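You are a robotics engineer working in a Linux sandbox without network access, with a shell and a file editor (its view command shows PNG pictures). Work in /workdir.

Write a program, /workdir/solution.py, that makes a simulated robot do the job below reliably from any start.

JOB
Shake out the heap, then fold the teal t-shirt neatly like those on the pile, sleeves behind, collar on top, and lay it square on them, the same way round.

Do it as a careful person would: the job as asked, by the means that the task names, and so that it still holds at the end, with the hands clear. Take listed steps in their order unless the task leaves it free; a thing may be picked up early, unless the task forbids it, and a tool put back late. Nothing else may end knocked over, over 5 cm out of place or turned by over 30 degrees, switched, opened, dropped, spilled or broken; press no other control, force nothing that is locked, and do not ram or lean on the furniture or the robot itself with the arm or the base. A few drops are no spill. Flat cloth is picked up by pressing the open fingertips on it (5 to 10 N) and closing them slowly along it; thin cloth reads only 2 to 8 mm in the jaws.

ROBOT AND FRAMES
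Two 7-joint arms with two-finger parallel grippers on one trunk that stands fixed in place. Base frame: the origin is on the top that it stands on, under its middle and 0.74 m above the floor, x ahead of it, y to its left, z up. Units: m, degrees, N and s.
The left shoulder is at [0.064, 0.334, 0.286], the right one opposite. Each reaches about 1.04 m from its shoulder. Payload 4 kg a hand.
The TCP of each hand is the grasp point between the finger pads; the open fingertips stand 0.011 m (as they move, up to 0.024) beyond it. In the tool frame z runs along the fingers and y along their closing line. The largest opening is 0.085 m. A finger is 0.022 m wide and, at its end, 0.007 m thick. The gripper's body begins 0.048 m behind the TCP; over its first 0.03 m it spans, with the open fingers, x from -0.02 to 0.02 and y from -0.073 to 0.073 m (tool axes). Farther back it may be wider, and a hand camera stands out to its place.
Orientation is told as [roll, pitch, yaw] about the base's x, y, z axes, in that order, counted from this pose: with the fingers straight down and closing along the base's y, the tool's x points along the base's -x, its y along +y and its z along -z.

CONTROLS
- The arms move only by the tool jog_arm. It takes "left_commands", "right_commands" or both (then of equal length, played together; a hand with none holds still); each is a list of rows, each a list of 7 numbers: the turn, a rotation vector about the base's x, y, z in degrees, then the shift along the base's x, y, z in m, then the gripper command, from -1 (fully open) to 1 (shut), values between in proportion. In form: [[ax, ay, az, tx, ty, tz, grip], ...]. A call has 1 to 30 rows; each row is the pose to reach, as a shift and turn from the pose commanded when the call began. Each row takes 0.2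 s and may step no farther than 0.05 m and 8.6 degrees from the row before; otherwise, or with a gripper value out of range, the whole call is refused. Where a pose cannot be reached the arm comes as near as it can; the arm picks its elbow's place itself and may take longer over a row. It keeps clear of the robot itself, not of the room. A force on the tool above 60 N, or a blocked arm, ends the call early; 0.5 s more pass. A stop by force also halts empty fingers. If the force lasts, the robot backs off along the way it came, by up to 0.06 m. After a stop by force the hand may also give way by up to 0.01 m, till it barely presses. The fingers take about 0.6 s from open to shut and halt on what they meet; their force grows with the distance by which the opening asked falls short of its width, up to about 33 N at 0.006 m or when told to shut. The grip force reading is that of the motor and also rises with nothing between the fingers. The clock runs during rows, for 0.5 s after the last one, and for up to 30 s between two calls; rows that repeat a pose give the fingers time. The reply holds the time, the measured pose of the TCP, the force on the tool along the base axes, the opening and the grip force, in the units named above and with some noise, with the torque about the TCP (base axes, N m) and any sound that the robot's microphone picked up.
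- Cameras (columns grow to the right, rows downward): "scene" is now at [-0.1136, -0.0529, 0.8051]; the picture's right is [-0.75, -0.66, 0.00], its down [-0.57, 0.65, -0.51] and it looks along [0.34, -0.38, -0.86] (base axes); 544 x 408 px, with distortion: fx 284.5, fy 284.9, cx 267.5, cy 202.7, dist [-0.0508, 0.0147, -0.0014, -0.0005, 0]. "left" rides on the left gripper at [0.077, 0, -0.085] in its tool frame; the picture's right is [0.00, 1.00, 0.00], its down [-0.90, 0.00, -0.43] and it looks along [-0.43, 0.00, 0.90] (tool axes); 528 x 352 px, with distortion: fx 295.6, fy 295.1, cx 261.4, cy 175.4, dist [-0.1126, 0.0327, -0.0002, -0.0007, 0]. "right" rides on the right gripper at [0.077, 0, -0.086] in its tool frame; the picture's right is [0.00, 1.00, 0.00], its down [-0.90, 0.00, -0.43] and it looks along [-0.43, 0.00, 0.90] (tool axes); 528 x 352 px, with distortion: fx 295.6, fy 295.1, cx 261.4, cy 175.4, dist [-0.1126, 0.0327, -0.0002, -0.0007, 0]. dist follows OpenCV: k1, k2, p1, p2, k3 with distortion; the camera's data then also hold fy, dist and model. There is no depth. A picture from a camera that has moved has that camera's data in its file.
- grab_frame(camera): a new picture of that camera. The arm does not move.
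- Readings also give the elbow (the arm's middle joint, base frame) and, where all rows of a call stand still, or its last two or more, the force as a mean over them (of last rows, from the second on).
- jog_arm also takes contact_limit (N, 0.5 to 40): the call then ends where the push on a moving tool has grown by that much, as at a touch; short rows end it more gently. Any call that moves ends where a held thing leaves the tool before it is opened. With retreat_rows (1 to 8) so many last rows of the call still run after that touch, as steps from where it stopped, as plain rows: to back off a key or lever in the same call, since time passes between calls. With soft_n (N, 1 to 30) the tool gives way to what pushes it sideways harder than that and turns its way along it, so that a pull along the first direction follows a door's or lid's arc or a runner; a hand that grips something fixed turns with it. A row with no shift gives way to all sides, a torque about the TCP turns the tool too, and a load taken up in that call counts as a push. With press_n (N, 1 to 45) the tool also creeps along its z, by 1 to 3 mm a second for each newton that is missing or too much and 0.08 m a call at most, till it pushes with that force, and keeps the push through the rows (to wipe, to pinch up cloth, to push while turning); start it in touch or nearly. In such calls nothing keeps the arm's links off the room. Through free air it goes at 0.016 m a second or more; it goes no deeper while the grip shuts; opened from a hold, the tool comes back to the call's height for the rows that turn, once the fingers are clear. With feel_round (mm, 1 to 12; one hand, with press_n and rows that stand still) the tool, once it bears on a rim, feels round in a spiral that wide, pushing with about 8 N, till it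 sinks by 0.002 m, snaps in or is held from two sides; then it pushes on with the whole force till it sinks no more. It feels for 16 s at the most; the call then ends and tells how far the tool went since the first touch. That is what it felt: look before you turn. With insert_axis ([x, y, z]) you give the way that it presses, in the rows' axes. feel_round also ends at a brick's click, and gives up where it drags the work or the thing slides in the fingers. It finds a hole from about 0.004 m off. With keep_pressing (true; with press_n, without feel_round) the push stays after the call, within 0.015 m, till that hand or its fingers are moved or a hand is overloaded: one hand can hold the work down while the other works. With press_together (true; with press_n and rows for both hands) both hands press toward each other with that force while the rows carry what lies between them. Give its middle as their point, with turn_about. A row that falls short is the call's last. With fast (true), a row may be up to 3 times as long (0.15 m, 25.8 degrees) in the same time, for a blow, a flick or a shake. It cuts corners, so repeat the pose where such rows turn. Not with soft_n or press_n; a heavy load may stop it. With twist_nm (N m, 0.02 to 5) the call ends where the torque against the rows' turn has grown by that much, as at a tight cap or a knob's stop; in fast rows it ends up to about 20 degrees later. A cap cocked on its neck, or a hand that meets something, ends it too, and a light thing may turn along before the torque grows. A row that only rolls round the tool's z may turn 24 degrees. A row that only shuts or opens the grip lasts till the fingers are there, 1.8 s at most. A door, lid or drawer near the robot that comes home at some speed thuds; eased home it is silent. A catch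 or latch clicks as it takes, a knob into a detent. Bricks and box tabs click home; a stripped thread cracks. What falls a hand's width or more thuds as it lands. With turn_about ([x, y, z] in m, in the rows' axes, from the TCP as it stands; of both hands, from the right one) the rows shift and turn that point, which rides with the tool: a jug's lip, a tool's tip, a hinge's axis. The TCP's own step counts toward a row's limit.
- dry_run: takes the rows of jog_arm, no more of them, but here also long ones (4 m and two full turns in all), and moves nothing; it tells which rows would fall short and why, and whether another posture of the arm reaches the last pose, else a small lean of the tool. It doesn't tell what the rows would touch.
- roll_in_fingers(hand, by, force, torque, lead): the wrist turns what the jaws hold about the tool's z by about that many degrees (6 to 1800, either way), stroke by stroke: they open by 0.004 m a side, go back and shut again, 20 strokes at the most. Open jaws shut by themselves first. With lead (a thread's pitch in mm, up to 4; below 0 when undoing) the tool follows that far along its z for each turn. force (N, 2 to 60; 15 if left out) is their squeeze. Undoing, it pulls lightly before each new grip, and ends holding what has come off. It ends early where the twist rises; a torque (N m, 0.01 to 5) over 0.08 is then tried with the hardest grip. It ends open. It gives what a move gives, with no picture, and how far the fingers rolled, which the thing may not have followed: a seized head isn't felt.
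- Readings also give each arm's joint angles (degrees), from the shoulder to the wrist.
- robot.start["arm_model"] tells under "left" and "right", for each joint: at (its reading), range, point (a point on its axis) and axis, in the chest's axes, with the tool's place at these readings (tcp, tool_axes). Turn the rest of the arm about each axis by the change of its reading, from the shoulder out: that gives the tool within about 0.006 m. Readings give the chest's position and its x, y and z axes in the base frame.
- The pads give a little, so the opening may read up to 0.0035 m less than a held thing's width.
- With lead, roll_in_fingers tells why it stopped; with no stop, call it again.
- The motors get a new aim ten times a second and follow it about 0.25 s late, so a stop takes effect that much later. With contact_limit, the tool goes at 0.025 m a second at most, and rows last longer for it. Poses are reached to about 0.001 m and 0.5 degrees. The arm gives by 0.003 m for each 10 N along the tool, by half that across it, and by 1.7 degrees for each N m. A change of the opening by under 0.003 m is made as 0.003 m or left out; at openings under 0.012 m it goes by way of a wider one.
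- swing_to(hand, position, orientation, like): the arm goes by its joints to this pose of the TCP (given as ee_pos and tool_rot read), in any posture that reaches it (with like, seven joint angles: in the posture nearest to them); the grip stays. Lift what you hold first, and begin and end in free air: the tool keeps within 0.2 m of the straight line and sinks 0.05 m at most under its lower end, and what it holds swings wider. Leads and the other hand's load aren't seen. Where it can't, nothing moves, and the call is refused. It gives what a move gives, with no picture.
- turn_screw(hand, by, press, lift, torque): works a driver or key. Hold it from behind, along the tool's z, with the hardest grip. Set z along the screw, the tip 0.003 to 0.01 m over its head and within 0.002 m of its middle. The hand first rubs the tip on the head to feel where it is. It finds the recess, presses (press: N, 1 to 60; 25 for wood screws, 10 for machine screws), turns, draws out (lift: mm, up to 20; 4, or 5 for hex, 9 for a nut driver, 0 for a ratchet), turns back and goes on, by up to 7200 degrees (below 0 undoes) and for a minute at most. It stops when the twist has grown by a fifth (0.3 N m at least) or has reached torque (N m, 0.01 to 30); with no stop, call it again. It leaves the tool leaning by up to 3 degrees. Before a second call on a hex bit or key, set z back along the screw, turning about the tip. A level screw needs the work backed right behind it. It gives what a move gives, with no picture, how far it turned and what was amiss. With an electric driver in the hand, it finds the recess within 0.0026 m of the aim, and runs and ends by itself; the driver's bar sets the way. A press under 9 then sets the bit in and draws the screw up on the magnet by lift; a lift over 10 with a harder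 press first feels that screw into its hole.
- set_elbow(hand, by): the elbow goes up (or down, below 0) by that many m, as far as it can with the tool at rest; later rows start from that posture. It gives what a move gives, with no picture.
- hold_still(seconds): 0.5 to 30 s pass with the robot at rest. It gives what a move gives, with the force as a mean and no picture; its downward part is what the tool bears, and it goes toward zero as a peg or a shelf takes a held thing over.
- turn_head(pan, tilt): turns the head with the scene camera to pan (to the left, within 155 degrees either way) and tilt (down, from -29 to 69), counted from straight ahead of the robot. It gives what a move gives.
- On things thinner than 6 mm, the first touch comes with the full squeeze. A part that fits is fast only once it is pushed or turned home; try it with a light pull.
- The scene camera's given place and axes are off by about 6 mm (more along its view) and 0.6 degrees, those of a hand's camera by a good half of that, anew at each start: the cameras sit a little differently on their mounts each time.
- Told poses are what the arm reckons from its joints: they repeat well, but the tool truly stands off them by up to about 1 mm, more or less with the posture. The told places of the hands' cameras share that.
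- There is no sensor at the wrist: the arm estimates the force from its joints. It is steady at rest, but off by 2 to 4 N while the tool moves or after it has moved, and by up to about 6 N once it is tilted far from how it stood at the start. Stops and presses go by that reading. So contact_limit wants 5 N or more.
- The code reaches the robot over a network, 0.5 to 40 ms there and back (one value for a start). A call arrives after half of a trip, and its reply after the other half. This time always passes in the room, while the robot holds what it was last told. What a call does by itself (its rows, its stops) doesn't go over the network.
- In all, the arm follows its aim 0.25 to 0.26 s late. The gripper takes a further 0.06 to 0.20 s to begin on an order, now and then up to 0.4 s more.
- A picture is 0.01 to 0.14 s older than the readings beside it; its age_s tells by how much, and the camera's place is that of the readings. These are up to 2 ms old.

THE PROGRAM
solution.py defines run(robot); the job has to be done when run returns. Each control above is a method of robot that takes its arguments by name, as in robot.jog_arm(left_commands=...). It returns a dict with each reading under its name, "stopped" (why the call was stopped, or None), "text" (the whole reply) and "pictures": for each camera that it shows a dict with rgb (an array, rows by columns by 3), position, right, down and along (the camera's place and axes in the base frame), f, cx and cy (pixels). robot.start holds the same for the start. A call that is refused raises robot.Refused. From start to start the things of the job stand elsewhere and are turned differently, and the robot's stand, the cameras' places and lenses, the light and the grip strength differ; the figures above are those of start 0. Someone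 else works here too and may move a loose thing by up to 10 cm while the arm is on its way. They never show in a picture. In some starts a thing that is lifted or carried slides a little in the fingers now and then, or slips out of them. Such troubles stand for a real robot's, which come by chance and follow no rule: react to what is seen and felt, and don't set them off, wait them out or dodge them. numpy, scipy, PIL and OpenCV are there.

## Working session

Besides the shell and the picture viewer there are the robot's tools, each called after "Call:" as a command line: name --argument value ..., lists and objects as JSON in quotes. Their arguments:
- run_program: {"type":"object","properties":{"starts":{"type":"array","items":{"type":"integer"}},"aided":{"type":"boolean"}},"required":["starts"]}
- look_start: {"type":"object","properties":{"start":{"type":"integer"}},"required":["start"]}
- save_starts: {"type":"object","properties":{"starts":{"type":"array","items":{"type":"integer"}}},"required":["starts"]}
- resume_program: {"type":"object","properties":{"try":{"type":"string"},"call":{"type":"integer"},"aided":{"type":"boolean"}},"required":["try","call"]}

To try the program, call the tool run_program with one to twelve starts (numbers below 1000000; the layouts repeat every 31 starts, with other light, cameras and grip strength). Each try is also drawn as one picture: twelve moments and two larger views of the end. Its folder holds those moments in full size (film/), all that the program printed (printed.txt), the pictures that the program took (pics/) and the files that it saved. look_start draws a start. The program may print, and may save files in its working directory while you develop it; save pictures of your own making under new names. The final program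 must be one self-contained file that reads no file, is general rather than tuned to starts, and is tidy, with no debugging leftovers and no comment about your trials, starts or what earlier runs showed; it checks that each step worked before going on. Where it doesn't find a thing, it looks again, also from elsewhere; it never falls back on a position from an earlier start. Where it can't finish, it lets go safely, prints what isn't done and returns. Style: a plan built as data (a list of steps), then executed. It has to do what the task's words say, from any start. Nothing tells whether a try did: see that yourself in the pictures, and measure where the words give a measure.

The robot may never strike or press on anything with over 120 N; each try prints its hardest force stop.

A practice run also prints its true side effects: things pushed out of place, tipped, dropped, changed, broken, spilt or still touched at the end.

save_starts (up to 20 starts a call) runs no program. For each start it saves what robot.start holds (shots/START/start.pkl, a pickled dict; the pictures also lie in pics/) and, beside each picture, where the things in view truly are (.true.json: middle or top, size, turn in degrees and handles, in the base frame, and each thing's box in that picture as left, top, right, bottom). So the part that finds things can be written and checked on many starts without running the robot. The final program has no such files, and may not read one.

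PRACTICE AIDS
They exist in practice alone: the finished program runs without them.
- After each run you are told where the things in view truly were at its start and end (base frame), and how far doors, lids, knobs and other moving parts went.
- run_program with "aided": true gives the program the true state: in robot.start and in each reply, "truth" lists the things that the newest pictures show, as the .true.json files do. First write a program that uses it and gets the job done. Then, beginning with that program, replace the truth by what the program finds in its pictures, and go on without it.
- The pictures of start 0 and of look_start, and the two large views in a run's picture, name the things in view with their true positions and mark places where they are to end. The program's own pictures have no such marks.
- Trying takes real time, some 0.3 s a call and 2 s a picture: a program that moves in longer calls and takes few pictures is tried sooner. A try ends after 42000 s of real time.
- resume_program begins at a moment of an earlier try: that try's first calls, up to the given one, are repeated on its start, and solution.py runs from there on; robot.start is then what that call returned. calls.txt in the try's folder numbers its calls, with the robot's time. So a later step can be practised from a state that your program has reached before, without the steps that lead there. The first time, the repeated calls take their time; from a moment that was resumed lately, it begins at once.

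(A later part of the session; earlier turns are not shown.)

View /workdir/pics/v.png

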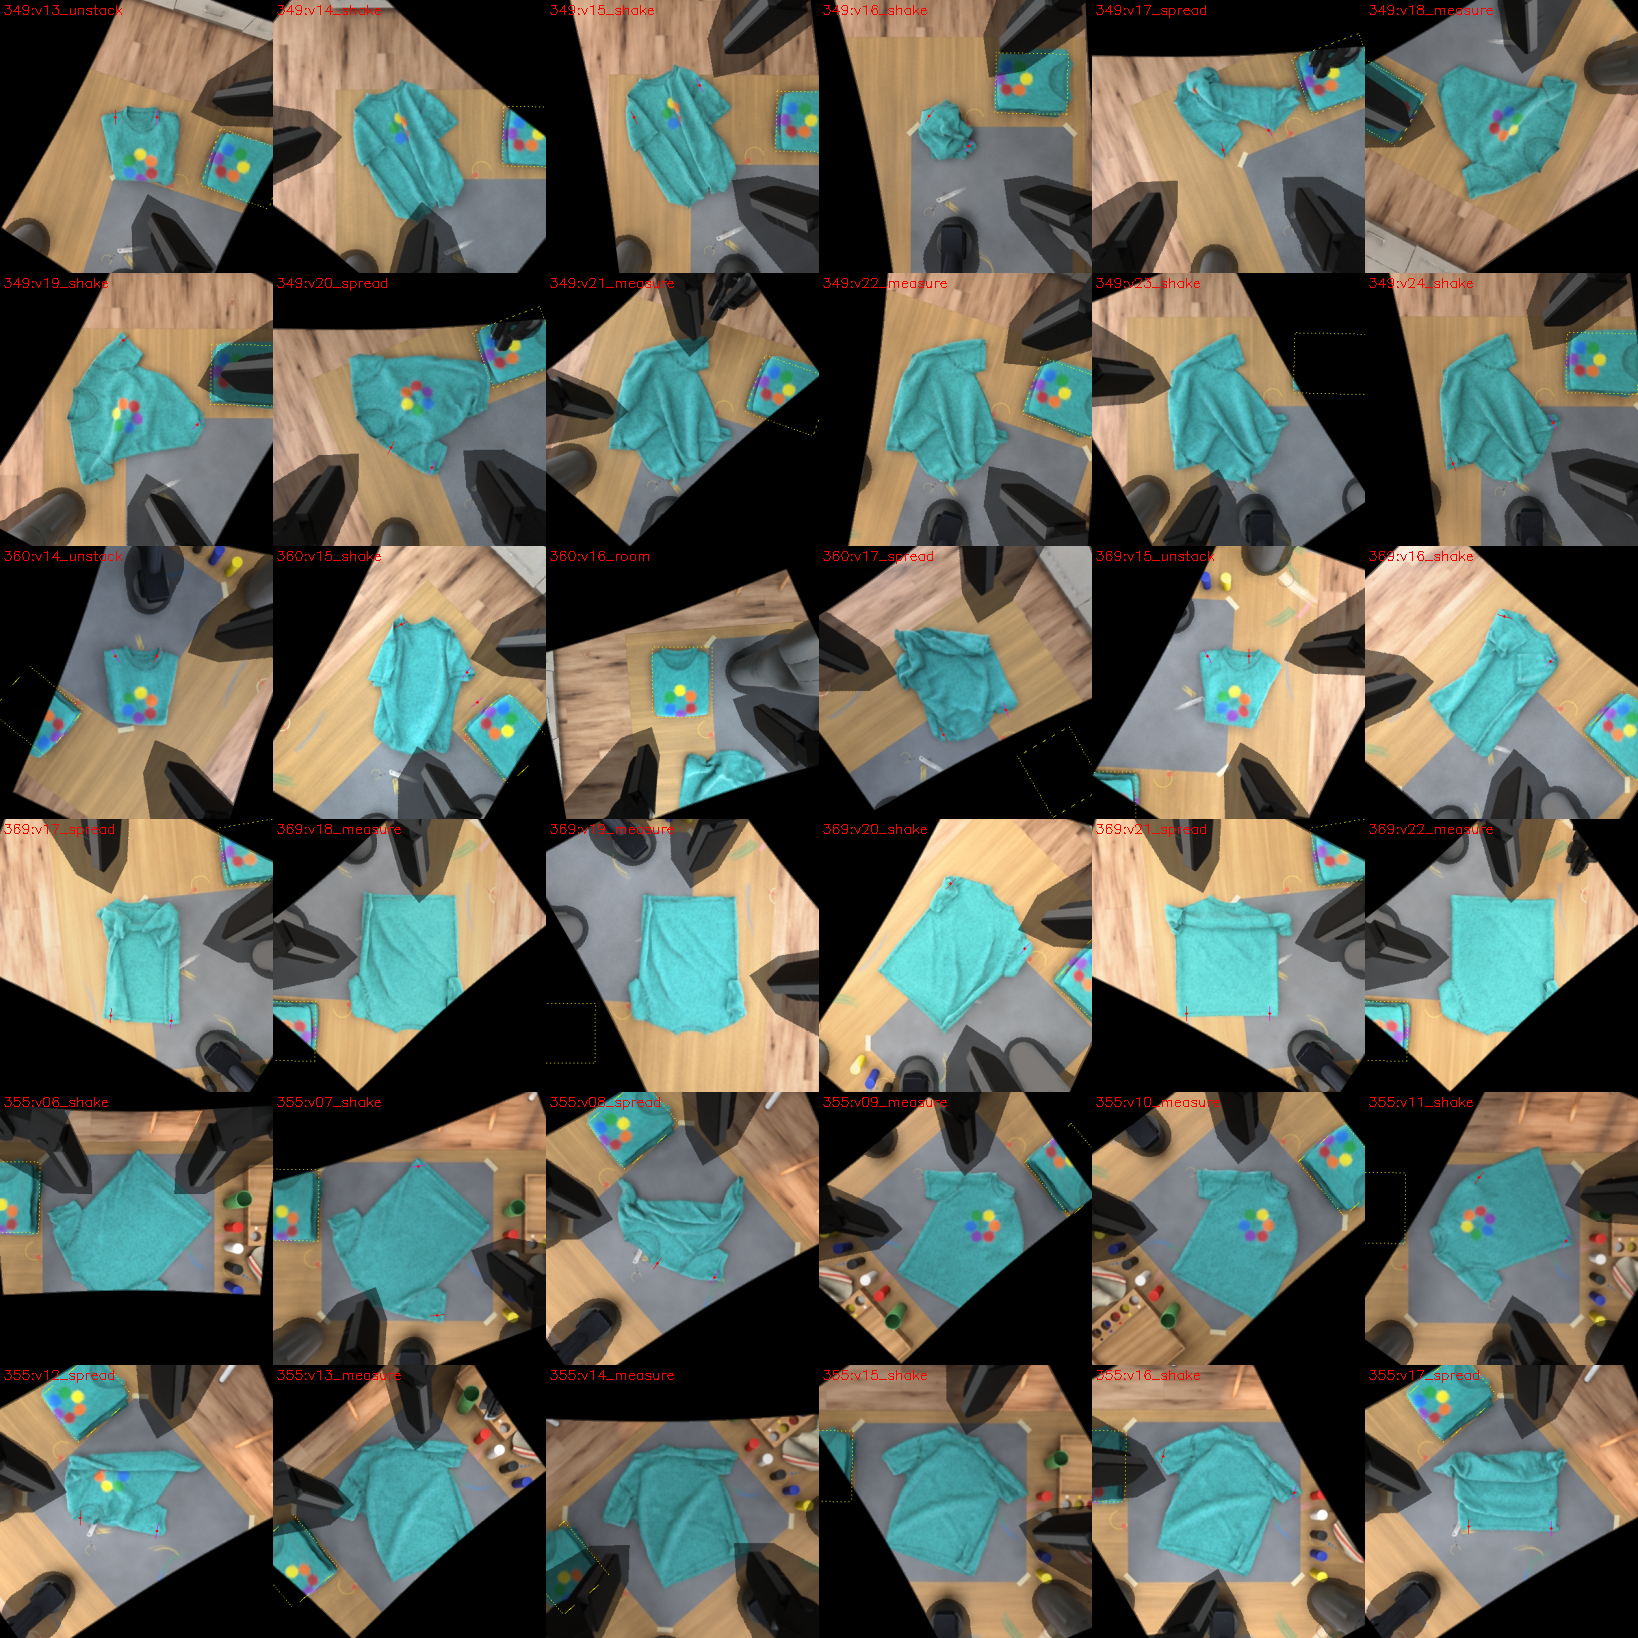

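```bash
cd /workdir; ls; wc -l src/*.py
```

```text
dev
old
pics
runs
shots
solution.py
src
start0
    94 src/a_head.py
   224 src/b_arm.py
   274 src/c_robot.py
   269 src/d_vision.py
   399 src/e_routes.py
   496 src/f_steps.py
    71 src/g_plan.py
    14 src/t_lib.py
   125 src/t_mock.py
    17 src/t_plan.py
    21 src/t_state.py
     0 src/v0.py
    38 src/v1.py
     8 src/v10.py
    26 src/v11.py
     4 src/v12.py
     1 src/v13.py
     1 src/v14.py
     1 src/v15.py
     3 src/v16.py
     9 src/v2.py
    16 src/v3.py
     8 src/v4.py
    13 src/v5.py
    17 src/v6.py
    10 src/v7.py
    12 src/v8.py
    19 src/v9.py
   147 src/z_dev.py
  2337 total
```

```bash
cd /workdir/src; cat a_head.py b_arm.py c_robot.py
```

```text
"""Shake out a t-shirt, fold it like those on the pile and lay it on them.

Lengths are in metres and angles in degrees, in the robot's base frame.
"""
import itertools
from contextlib import suppress
from dataclasses import dataclass, field, replace
from functools import cached_property

import cv2
import numpy as np
from scipy import ndimage
from scipy.spatial.transform import Rotation

HANDS = ('left', 'right')
UP = np.array([0.0, 0.0, 1.0])


class Trouble(Exception):
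    """A step didn't work; `then` names the step to go on with."""

    def __init__(self, why, then=None):
        super().__init__(why)
        self.then = then


class Missed(Trouble):
    """A pinch caught nothing; the cloth still lies much as it did."""


# ---------------------------------------------------------------- geometry

def norm(v):
    return np.linalg.norm(v, axis=-1)


def unit(v):
    return v / np.maximum(norm(v), 1e-9)[..., None]


def heading(angle):
    return np.stack([np.cos(np.radians(angle)), np.sin(np.radians(angle))], -1)


def bearing(v):
    return np.degrees(np.arctan2(v[..., 1], v[..., 0]))


def wrap(angle):
    return (angle + 180) % 360 - 180


def lifted(xy, z):
    """Points of the table plane, given a height."""
    xy = np.asarray(xy, float)
    return np.concatenate([xy, np.broadcast_to(z, xy.shape[:-1])[..., None]], -1)


def ring(middle, radius):
    return middle + radius * heading(np.arange(0, 360, 30))


@dataclass
class Frame:
    """Axes on the table: s runs along the angle, t to the left of it."""
    origin: np.ndarray
    angle: float

    def at(self, s, t=0.0):
        s, t = np.asarray(s)[..., None], np.asarray(t)[..., None]
        return self.origin + s * heading(self.angle) + t * heading(self.angle + 90)

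    def of(self, xy):
        d = xy - self.origin
        return (d * heading(self.angle)).sum(-1), (d * heading(self.angle + 90)).sum(-1)


@dataclass
class Box(Frame):
    """A rectangle about its origin, with the height of its top."""
    length: float
    width: float
    top: float = 0.0

    def outside(self, xy):
        """How far points lie outside the edges; below 0 inside."""
        s, t = self.of(xy)
        return np.maximum(np.abs(s) - self.length / 2, np.abs(t) - self.width / 2)

    def within(self, xy, margin):
        """The nearest point that lies so far inside the edges."""
        most = np.array([self.length, self.width]) / 2 - margin
        return self.at(*np.clip(self.of(xy), -most, most))


# ---------------------------------------------------------------- arm model
# A pose is [x, y, z, yaw, lean x, lean y]: the TCP of the upright hand, the side that its
# camera is on (the fingers close across it) and the angle by which it leans on its fingertips.

SHOULDER = {'left': np.array([0.06, 0.33, 0.286]), 'right': np.array([0.06, -0.33, 0.286])}
UPPER_ARM, FOREARM, HAND_LENGTH = 0.421, 0.314, 0.3095
FINGERTIPS = 0.018                          # where they hold cloth, beyond the TCP
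HAND_CAMERA = np.array([0.077, 0.0, -0.085])
HAND_CAMERA_AXES = np.array([[0, 1, 0], [-0.9, 0, -0.43], [-0.43, 0, 0.9]]).T
HAND_BALLS = np.array([                     # x, y, z in the tool frame, and radius
    [0, 0.018, 0, 0.014], [0, -0.018, 0, 0.014], [0, 0.036, -0.058, 0.026],
    [0, -0.036, -0.058, 0.026], [0.083, 0, -0.097, 0.032], [0, 0, -0.11, 0.045],
    [0, 0, -0.175, 0.047], [0, 0, -0.24, 0.047], [0, 0, -0.31, 0.052]])
ALONG_FOREARM, ALONG_UPPER_ARM = np.arange(1, 5)[:, None] / 4, np.arange(1, 6)[:, None] / 5
ARM_RADII = np.r_[HAND_BALLS[:, 3], np.full(9, 0.053)]
WARY_RADII = np.r_[HAND_BALLS[:, 3], np.full(9, 0.068)]     # the elbows may drift
POSTS = np.array([[0, 0, 0.057], [0.06, 0.33, 0.048], [0.06, -0.33, 0.048]])    # x, y, radius
BODY_BALLS = np.array(
    [[0, 0, z, 0.058] for z in (0.02, 0.07, 0.12)]
    + [[-0.27 * (z - 0.14), 0, z, 0.04] for z in np.arange(0.19, 0.85, 0.08)]
    + [[x, y, z, 0.061] for x, y, _ in POSTS[1:] for z in (0.03, 0.09, 0.15, 0.21)])
BALKED = {hand: [] for hand in HANDS}       # the balls of each arm at poses that it didn't reach

LEANS = {
    'fixed': np.zeros((1, 2)),
    'pinch': np.arange(-30, 31, 6)[:, None] * np.array([1.0, 0.0]),     # both tips stay level
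    'free': np.vstack([np.zeros((1, 2))] + [
        size * heading(np.arange(count) * 360 / count)
        for size, count in ((11, 8), (22, 8), (35, 12), (50, 12))])}
TOO_HARD = 20.0


@dataclass
class Key:
    """A waypoint of one hand; `freedom` and `slack` tell how its lean and yaw may vary."""
    point: np.ndarray
    yaw: float
    gap: float = 0.0
    lean: np.ndarray = field(default_factory=lambda: np.zeros(2))
    freedom: str = 'free'
    slack: float = 0.0
    step: float = 0.045
    slide: np.ndarray = field(default_factory=lambda: np.zeros(2))     # while the fingers shut
    stiff: float = 0.0      # how far beyond the fingertips the held cloth follows their lean


def tool_axes(pose):
    """The tool's axes, as the columns of a matrix."""
    c, s = np.moveaxis(heading(pose[..., 3]), -1, 0)
    o = np.zeros_like(c)
    upright = np.stack([c, s, o, s, -c, o, o, o, o - 1], -1).reshape(c.shape + (3, 3))
    tilt = np.radians(np.stack([-pose[..., 5], pose[..., 4], o], -1)).reshape(-1, 3)
    return Rotation.from_rotvec(tilt).as_matrix().reshape(upright.shape) @ upright


def tcp_shift(axes):
    """How far the TCP moves as the hand leans over."""
    return -FINGERTIPS * (axes[..., 2] + UP)


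def tcp_of(pose):
    return pose[..., :3] + tcp_shift(tool_axes(pose))


def ramp(value, easy, limit):
    """A cost that starts at `easy`, is 1 at `limit` and rises steeply beyond it."""
    v = np.maximum((value - easy) / (limit - easy), 0)
    return np.minimum(v, 1) ** 2 + 3 * TOO_HARD * np.maximum(v - 1, 0)


def gap_between(balls, radii, others, other_radii):
    """The least distance between two sets of balls."""
    square = ((balls ** 2).sum(-1)[..., None] + (others ** 2).sum(-1)[..., None, :]
              - 2 * balls @ np.swapaxes(others, -1, -2))
    return (np.sqrt(np.maximum(square, 0)) - radii[:, None] - other_radii).min((-1, -2))


class Arm:
    """One arm, elbow up, at an array of poses."""

    def __init__(self, hand, pose):
        axes, shoulder = tool_axes(pose), SHOULDER[hand]
        tcp = pose[..., :3] + tcp_shift(axes)
        wrist = tcp - HAND_LENGTH * axes[..., 2]
        self.span = norm(wrist - shoulder)
        self.radius = norm((wrist - shoulder)[..., :2])
        out = unit(wrist - shoulder)
        d = np.clip(self.span, 0.12, UPPER_ARM + FOREARM - 1e-3)[..., None]
        foot = (UPPER_ARM ** 2 - FOREARM ** 2 + d * d) / (2 * d)
        rise = np.sqrt(np.maximum(UPPER_ARM ** 2 - foot ** 2, 0))
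        self.elbow = shoulder + foot * out + rise * unit(UP - out * out[..., 2:])
        along = (unit(wrist - self.elbow) * axes[..., 2]).sum(-1)
        self.bend = np.degrees(np.arccos(np.clip(along, -1, 1)))
        side = np.cross(UP, out)
        self.twist = np.degrees(np.arctan2((side * axes[..., 0]).sum(-1),
                                           -(side * axes[..., 1]).sum(-1)))
        self.hand, self.shoulder, self.wrist, self.fingers = hand, shoulder, wrist, axes[..., 2]
        self.lean = norm(pose[..., 4:6])
        wrist, elbow = wrist[..., None, :], self.elbow[..., None, :]
        self.balls = np.concatenate([
            tcp[..., None, :] + HAND_BALLS[:, :3] @ np.swapaxes(axes, -1, -2),
            wrist + ALONG_FOREARM * (elbow - wrist),
            elbow + ALONG_UPPER_ARM * (shoulder - elbow)], -2)

    def joints(self):
        """The joint angles, from the shoulder to the wrist, but for a lean to the side."""
        mirror, way = np.sign(self.shoulder[1]), bearing(self.wrist - self.shoulder)
        links = np.array([self.elbow - self.shoulder, self.wrist - self.elbow, self.fingers])
        tilts = np.degrees(np.arctan2(links[:, :2] @ heading(way), links[:, 2]))
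        shoulder, elbow, wrist = wrap(np.diff(tilts, prepend=0))
        return [-mirror * way, shoulder, 0, elbow, 0, wrist, -mirror * self.twist]

    def strain(self, pile=None):
        """The cost of nearing a joint's end, the robot's body, the table or the pile."""
        body = gap_between(self.balls[..., :-4, :], ARM_RADII[:-4],
                           BODY_BALLS[:, :3], BODY_BALLS[:, 3])
        own = norm(self.balls[..., :7, :] - self.shoulder) - ARM_RADII[:7] - 0.07
        low, radii = self.balls[..., 2:6, :], ARM_RADII[2:6]
        ground = low[..., 2] - radii
        if pile is not None:
            ground = np.minimum(ground, np.maximum(ground - pile.top,
                                                   pile.outside(low[..., :2]) - radii))
        return (ramp(self.span, 0.30, 0.262) + ramp(self.span, 0.66, 0.715)
                + ramp(self.bend, 100, 113) + ramp(self.radius, 0.25, 0.15)
                + ramp(np.abs(self.twist) + 0.4 * np.minimum(self.lean, 35), 122, 165)
                + ramp(body, 0.04, 0.012) + ramp(own.min(-1), 0.08, 0.03)
                + ramp(ground.min(-1), 0.025, 0.006)
                + TOO_HARD * sum(norm(self.balls - balls).max(-1) < 0.05 for balls in BALKED[self.hand]))

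    def crowding(self, balls):
        """The cost of nearing the other arm."""
        return ramp(gap_between(self.balls, WARY_RADII, balls, WARY_RADII), 0.055, 0.018)


class Choices:
    """The poses that one hand may take at each of its keys."""

    def __init__(self, hand, keys, turn, skew, pile):
        count = len(LEANS['free'])
        self.poses = np.zeros((len(keys), count, 6))
        extras = np.zeros((len(keys), count))
        moves = unit(np.diff([key.point[:2] for key in keys[:1] + keys], axis=0))
        for poses, extra, key, move in zip(self.poses, extras, keys, moves):
            leans = np.resize(LEANS[key.freedom], (count, 2))
            yaw = key.yaw + skew * key.slack
            poses[:, :4] = *key.point, yaw + turn
            poses[:, 4:] = Frame(key.lean, yaw).at(*leans.T)
            poses[:, :2] += key.stiff * np.sin(np.radians(poses[:, 4:] - key.lean))
            extra[:] = ((norm(leans) / (20 if key.freedom == 'pinch' else 50)) ** 2
                        + (skew * key.slack / 50) ** 2)
            if key.gap and key.freedom == 'free':       # fingers that point ahead would hook the cloth
                extra += 2 * ramp(-poses[:, 4:] @ move, 5, 28)
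        self.arm = Arm(hand, self.poses)
        self.cost = self.arm.strain(pile) + extras + ramp(norm(self.poses[..., 4:]), 55, 72)
        before, after = self.poses[:-1, :, None], self.poses[1:, None, :]
        free = np.array([key.freedom != 'pinch' for key in keys[1:]])[:, None, None]
        room = 15 + 170 * free * norm(after[..., :3] - before[..., :3])
        wanted = np.diff([key.lean for key in keys], axis=0)[:, None, None]
        jump = np.abs(self.arm.twist[1:, None, :] - self.arm.twist[:-1, :, None]) > 110
        sway = (norm(after[..., 4:] - before[..., 4:] - wanted) / room) ** 2
        self.change = sway + sway ** 2 / 2 + 5 * TOO_HARD * jump

    def best(self, other=None):
        """The cheapest chain of poses: its cost, the poses and the arm's balls."""
        cost = self.cost if other is None else self.cost + self.arm.crowding(other[:, None])
        total, back = cost[0], []
        for change, here in zip(self.change, cost[1:]):
            back.append((total[:, None] + change).argmin(0))
            total = (total[:, None] + change).min(0) + here
        chain = [total.argmin()]
        for step in reversed(back):
            chain.insert(0, step[chain[0]])
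        index = np.arange(len(chain)), chain
        return total.min(), self.poses[index], self.arm.balls[index]


@dataclass
class Route:
    """Keys of one or both hands, played together, and the poses chosen for them."""
    keys: dict
    poses: dict
    cost: float


def solve(keys, pile=None, turns=(0, 180)):
    """Choose each hand's camera side and leans so that the arms stay at ease and apart."""
    def cheapest_first(picks):
        return sorted(picks, key=lambda pick: sum(chain[0] for _, chain in pick))

    options = []
    for hand in keys:
        skews = (-1, -0.5, 0, 0.5, 1) if any(key.slack for key in keys[hand]) else (0,)
        sides = [[Choices(hand, keys[hand], turn, skew, pile) for skew in skews] for turn in turns]
        options.append([[(choice, choice.best()) for choice in side] for side in sides])
    best = Route(keys, {}, np.inf)
    for pick in cheapest_first(pick for sides in itertools.product(*options)
                               for pick in cheapest_first(itertools.product(*sides))[:7]):
        choices, alone = zip(*pick)
        least = sum(chain[0] for chain in alone)
        for first in range(len(pick)):      # the hand that gives way first
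            if least + 3 * first >= best.cost:
                break
            chains = list(alone)
            if len(pick) == 2:
                for i in (first, 1 - first, first, 1 - first):
                    chains[i] = choices[i].best(chains[1 - i][2])
            cost = sum(chain[0] for chain in chains)
            if len(pick) == 2 and cost < best.cost:     # they mustn't meet between two keys either
                one, other = (Arm(hand, (chain[1][1:] + chain[1][:-1]) / 2) for hand, chain in zip(keys, chains))
                cost += np.maximum(one.crowding(other.balls) - TOO_HARD / 2, 0).sum()
            if cost < best.cost:
                best = Route(keys, {hand: chain[1] for hand, chain in zip(keys, chains)}, cost)
    return best


def solve_either(tracks, pile=None):
    """Solve one or two tracks of keys, giving each to the hand that suits it best."""
    route = min((solve(dict(zip(hands, tracks)), pile)
                 for hands in itertools.permutations(HANDS, len(tracks))), key=lambda r: r.cost)
    if route.cost > 0.8 * TOO_HARD:         # then the fingers may close somewhat askew
        route = solve({hand: [replace(key, slack=30) for key in track]
                       for hand, track in route.keys.items()}, pile)
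    return route

# ---------------------------------------------------------------- moving the robot

FULL_GAP = 0.085
HOVER = 0.17                # the least height at which an arm swings
PRESS, TOUCH, FIRM_GRIP, EMPTY_GAP = 7.0, 8.0, 12.0, 0.0008
SHUT_TIPS = 0.021           # how far the shut fingers, pressed, reach beyond the TCP


def grip_command(gap):
    return float(np.clip(1 - 2 * gap / FULL_GAP, -1, 1))


def other_hand(hand):
    return HANDS[1 - HANDS.index(hand)]


def stride(a, b, step, turn):
    """How many rows it takes from one pose to the next."""
    return max(norm(b[:3] - a[:3]) / step, norm(b[3:6] - a[3:6]) / turn)


def shaded(eye, points, balls, radii):
    """Which points some balls hide from an eye."""
    rays, offsets = unit(points - eye[..., None, :]), balls - eye[..., None, :]
    along = rays @ np.swapaxes(offsets, -1, -2)
    miss = (offsets ** 2).sum(-1)[..., None, :] - along ** 2
    return ((along > 0.15) & (miss < radii ** 2)).any(-1)


def view_poses(hand, points, heights=(0.38, 0.44, 0.5, 0.56)):
    """Poses from which a hand's camera looks down on some points, and their costs."""
    middle = (points.min(0) + points.max(0)) / 2
    home = unit(SHOULDER[hand][:2] - middle)
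    yaw, height, shift = (v.ravel() for v in np.meshgrid(
        np.arange(0, 360, 20), heights, (-0.07, 0, 0.07, 0.15, 0.25)))
    eye = lifted(middle + shift[:, None] * home, height)
    lean = np.degrees(np.arctan2(shift, height))[:, None] * home - 18 * heading(yaw)
    poses = np.c_[eye, yaw, lean]
    axes = tool_axes(poses)
    poses[:, :3] -= axes @ HAND_CAMERA + tcp_shift(axes)
    local = (lifted(points, 0.0) - eye[:, None]) @ axes @ HAND_CAMERA_AXES
    x, y = np.moveaxis(local[..., :2] / np.maximum(local[..., 2:], 1e-3), -1, 0)
    arm = Arm(hand, poses)
    hidden = ((np.abs(x) > 0.86) | (np.abs(y) > 0.56) | behind_fingers(x, y)
              | shaded(eye, lifted(points, 0.0), arm.balls, ARM_RADII))
    return poses, arm.strain() + 25 * hidden.mean(-1) + 7 * height + (shift / 0.09) ** 2


class Rig:
    """The robot, moved by poses and routes."""

    def __init__(self, robot):
        self.robot, self.state = robot, dict(robot.start)
        self.gap = {hand: self.state[hand + '_width'] for hand in HANDS}
        self.camera_error = {}      # by how much each is off to its right and down, in effect

    def call(self, name, **arguments):
        try:
            reply = getattr(self.robot, name)(**arguments)
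        except self.robot.Refused as refusal:
            raise Trouble(f'the robot refused a move ({refusal})') from refusal
        self.state.update(reply)
        return reply

    def axes(self, hand):
        turn = Rotation.from_euler('xyz', self.state[hand + '_tool_rot'], degrees=True)
        return turn.as_matrix() * [-1, 1, -1]

    def pose(self, hand):
        axes = self.axes(hand)
        lean = np.degrees(np.arccos(np.clip(-axes[2, 2], -1, 1))) * unit(-axes[:2, 2])
        pose = np.r_[self.state[hand + '_ee_pos'] - tcp_shift(axes), 0, lean]
        x, y, _ = axes[:, 0] @ tool_axes(pose)
        pose[3] = -np.degrees(np.arctan2(y, x))
        return pose

    def holds(self, hand):
        return self.gap[hand] == 0 and self.state[hand + '_width'] > EMPTY_GAP

    def play(self, rows, **options):
        """Play rows of pose and gap for one or both hands; tells why it stopped, if it did."""
        count = len(next(iter(rows.values())))
        for part in np.array_split(np.arange(count), -(-count // 29)):
            commands = {}
            for hand, track in rows.items():
                turn = Rotation.from_matrix(tool_axes(track[part]) @ self.axes(hand).T)
                moves = np.c_[turn.as_rotvec(degrees=True), tcp_of(track[part]) - self.state[hand + '_ee_pos'],
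                              [grip_command(gap) for gap in track[part, 6]]]
                halfway = np.r_[moves[0, :6] / 2, moves[0, 6]]
                commands[hand + '_commands'] = [halfway.tolist()] + moves.tolist()
                self.gap[hand] = track[part[-1], 6]
            stopped = self.call('jog_arm', **commands, **options)['stopped']
            if stopped:
                return stopped
        return None

    def arrive(self, rows, **options):
        stopped = self.play(rows, **options)
        if stopped:
            raise Trouble(f'a move was stopped ({stopped})')
        for hand, track in rows.items():
            if norm(track[-1, :3] - self.pose(hand)[:3]) > 0.02:
                BALKED[hand].append(Arm(hand, track[-1, :6]).balls)
                raise Trouble(f'the {hand} hand fell short')

    def rows(self, route, first=0, last=None):
        """Rows from where the hands are through some keys of a route."""
        rows = {hand: [] for hand in route.keys}
        now = {hand: self.pose(hand) for hand in route.keys}
        for hand, pose in now.items():
            yaw = route.poses[hand][first, 3]
            pose[3] = yaw + wrap(pose[3] - yaw)
        for i in range(len(next(iter(route.keys.values()))))[first:last]:
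            count = 1 + int(max(stride(now[hand], route.poses[hand][i], keys[i].step,
                                       155 * keys[i].step) for hand, keys in route.keys.items()))
            for hand, keys in route.keys.items():
                way = np.linspace(now[hand], route.poses[hand][i], count + 1)[1:]
                rows[hand] += [np.r_[pose, keys[i].gap] for pose in way]
                now[hand] = way[-1]
        return {hand: np.array(track) for hand, track in rows.items()}

    def follow(self, route, first=0, last=None, **options):
        self.arrive(self.rows(route, first, last), **options)

    def rests(self, hand):
        """Poses at which an idle hand may wait, the present one first."""
        centre = SHOULDER[hand][:2]
        return np.array([self.pose(hand)] + [[*(centre + 0.38 * heading(way)), 0.27, way, 0, 0]
                                             for way in np.sign(centre[1]) * np.array([0, 30, 60, 90])])

    def rest_beside(self, hand, balls, extra=0.0):
        """The nearest rest that keeps a hand clear of the other arm's balls, and its cost."""
        rests = self.rests(hand)
        room = gap_between(Arm(hand, rests[:, None]).balls, ARM_RADII, balls, ARM_RADII).min(-1)
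        cost = ramp(room, 0.14, 0.06) + ramp(rests[:, 2], 0.12, 0.09) + extra + 0.1 * np.arange(len(rests))
        return rests[cost.argmin()], cost.min()

    def elbow_drift(self, hand):
        return norm(Arm(hand, self.pose(hand)).elbow - self.state[hand + '_elbow'])

    def raise_elbows(self):
        """Undo the sideways drift that the elbows pick up as the wrists turn."""
        for hand in HANDS:
            if self.elbow_drift(hand) > 0.14:
                self.call('set_elbow', hand=hand, by=0.2)

    def swing(self, hand, pose):
        """Take an empty hand to a pose by its joints, elbow up; tells whether the way was free."""
        if np.allclose(pose[:3], self.pose(hand)[:3], atol=0.003) and self.elbow_drift(hand) < 0.1:
            if np.allclose(tool_axes(pose), self.axes(hand), atol=0.02):
                return True
        turn = Rotation.from_matrix(tool_axes(pose) * [-1, 1, -1])
        try:
            self.call('swing_to', hand=hand, position=tcp_of(pose).tolist(),
                      orientation=turn.as_euler('xyz', degrees=True).tolist(),
                      like=np.array(Arm(hand, pose).joints()).tolist())
        except Trouble:
            return False
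        return norm(pose[:3] - self.pose(hand)[:3]) < 0.02

    def travel(self, goals):
        """Take the empty hands to their goals in turn, by way of their rests if they would meet."""
        def crowded(hand):
            idle = other_hand(hand)
            return Arm(hand, goals[hand]).crowding(Arm(idle, self.pose(idle)).balls)
        for aside in ((), HANDS[:1], HANDS[1:], HANDS):
            for hand in aside:
                self.swing(hand, self.rests(hand)[2])
            first, second = sorted(HANDS, key=crowded)
            if self.swing(first, goals[first]):
                if self.swing(second, goals[second]):
                    return True
            elif self.swing(second, goals[second]) and self.swing(first, goals[first]):
                return True
        return False

    def approach(self, route):
        """Go to a route's first keys; a hand with no part in it waits out of the way."""
        if route.cost > 4 * TOO_HARD:
            raise Trouble('the cloth lies where the hands cannot get at it')
        goals = {hand: poses[0] for hand, poses in route.poses.items()}
        for hand in set(HANDS) - set(goals):
            busy = other_hand(hand)
            goals[hand] = self.rest_beside(hand, Arm(busy, route.poses[busy]).balls)[0]
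        if not self.travel(goals):
            raise Trouble("the arms are in each other's way")

    def work_fingers(self, hands, gaps, rise=0.0, **options):
        rows = [[0, 0, 0, 0, 0, rise, grip_command(gap)] for gap in gaps]
        self.call('jog_arm', **{hand + '_commands': rows for hand in hands}, **options)
        self.gap.update({hand: gaps[-1] for hand in hands})

    def pinch(self, route, firm=True):
        """Come down from a route's first keys, press the fingertips on the cloth and close."""
        try:
            self.follow(route, 1, 2)
        except Trouble as trouble:
            raise Missed(str(trouble)) from trouble
        commands = {}
        for hand, keys in route.keys.items():
            shut = [[0, 0, 0, *keys[1].slide.tolist(), 0, 1]] * (2 if keys[1].slide.any() else 1)
            commands[hand + '_commands'] = [[0] * 6 + [grip_command(keys[1].gap)]] * 3 + shut
            self.gap[hand] = 0.0
        self.call('jog_arm', **commands, press_n=PRESS)
        weak = [hand for hand in route.keys if firm and self.state[hand + '_gripper_force'] < FIRM_GRIP]
        if weak:
            self.work_fingers(weak, [0.0, 0.011, 0.0], rise=0.004)
        for hand in route.keys:
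            if not self.holds(hand):
                raise Missed(f'the {hand} hand caught no cloth')

    def feel_height(self, xy):
        """The height of what lies at a place, by a light touch of the shut fingers."""
        heights = (HOVER + 0.02, HOVER - 0.04, SHUT_TIPS + 0.005, HOVER + 0.02)
        route = min((solve_either([[Key(lifted(xy, z), yaw, freedom='pinch') for z in heights]])
                     for yaw in (0, 45, 90, 135)), key=lambda option: option.cost)
        hand, = route.keys
        self.approach(route)
        self.work_fingers([hand], [0.0])
        self.follow(route, 1, 2)
        height = np.inf
        for _ in range(4):              # a stop counts once it comes twice at the same height
            before, touched = height, self.play(self.rows(route, 2, 3), contact_limit=TOUCH)
            height = self.pose(hand)[2] - SHUT_TIPS
            if not touched or before - height < 0.006:
                break
        self.follow(route, 3)
        return min(before, height + 0.002) if touched else 0.0

    def picture(self, camera):
        """A picture at rest; a hand's fingers are first opened to its sides."""
        if camera in HANDS:
            self.work_fingers([camera], [FULL_GAP])
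        data = self.call('grab_frame', camera=camera)['pictures'][camera]
        balls = np.vstack([Arm(hand, self.pose(hand)).balls for hand in HANDS] + [BODY_BALLS[:, :3]])
        return Picture(data, balls, np.r_[ARM_RADII, ARM_RADII, BODY_BALLS[:, 3]], camera in HANDS,
                       self.camera_error.get(camera, (0.0, 0.0)))

    def calibrate(self, hand, xy):
        """Find a hand camera's error from two looks at a place, with the hand turned round."""
        poses, cost = view_poses(hand, ring(xy, 0.12), heights=(0.5,))
        eyes = tcp_of(poses) + tool_axes(poses) @ HAND_CAMERA
        pairs = (cost[:, None] + cost + 8 * heading(poses[:, None, 3] - poses[:, 3])[..., 0]
                 + 1e4 * norm(eyes[:, None] - eyes))
        idle, views = other_hand(hand), []
        for i in np.unravel_index(pairs.argmin(), pairs.shape):
            if not self.travel({hand: poses[i], idle: self.rests(idle)[3]}):
                return
            views.append(TopView(self.picture(hand), Frame(xy, 0.0), half=0.24, cell=0.001))
        shift, likeness = views[1].shift_from(views[0])
        if likeness > 0.4:
            turned = (views[1].picture.axes - views[0].picture.axes)[:, :2]
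            self.camera_error[hand] = np.linalg.lstsq(turned, lifted(shift, 0.0), rcond=None)[0]

    def stand_over(self, points, shun=None):
        """Bring the hand camera with the best view of some points above them; tells whose."""
        options = []
        for hand in HANDS:
            poses, cost = view_poses(hand, points)
            now = self.pose(hand)
            cost = cost + norm(poses[:, :3] - now[:3]) + 6 * (hand == shun)
            cost += np.abs(Arm(hand, poses).twist - Arm(hand, now).twist) / 300
            idle, unlike = other_hand(hand), np.abs(wrap(poses[:, 3] - poses[cost.argmin(), 3])) > 50
            for i in (cost.argmin(), np.where(unlike, cost, np.inf).argmin()):
                eye = tcp_of(poses[i]) + tool_axes(poses[i]) @ HAND_CAMERA
                hidden = shaded(eye, lifted(points, 0.0), Arm(idle, self.rests(idle)).balls, ARM_RADII + 0.03)
                rest, more = self.rest_beside(idle, Arm(hand, poses[i, None]).balls, 30 * hidden.mean(-1))
                options.append((cost[i] + more, hand, {hand: poses[i], idle: rest}))
        for _, hand, goals in sorted(options, key=lambda option: option[0]):
            if self.travel(goals):
                return hand
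        raise Trouble("neither hand gets over the cloth to look at it")
```

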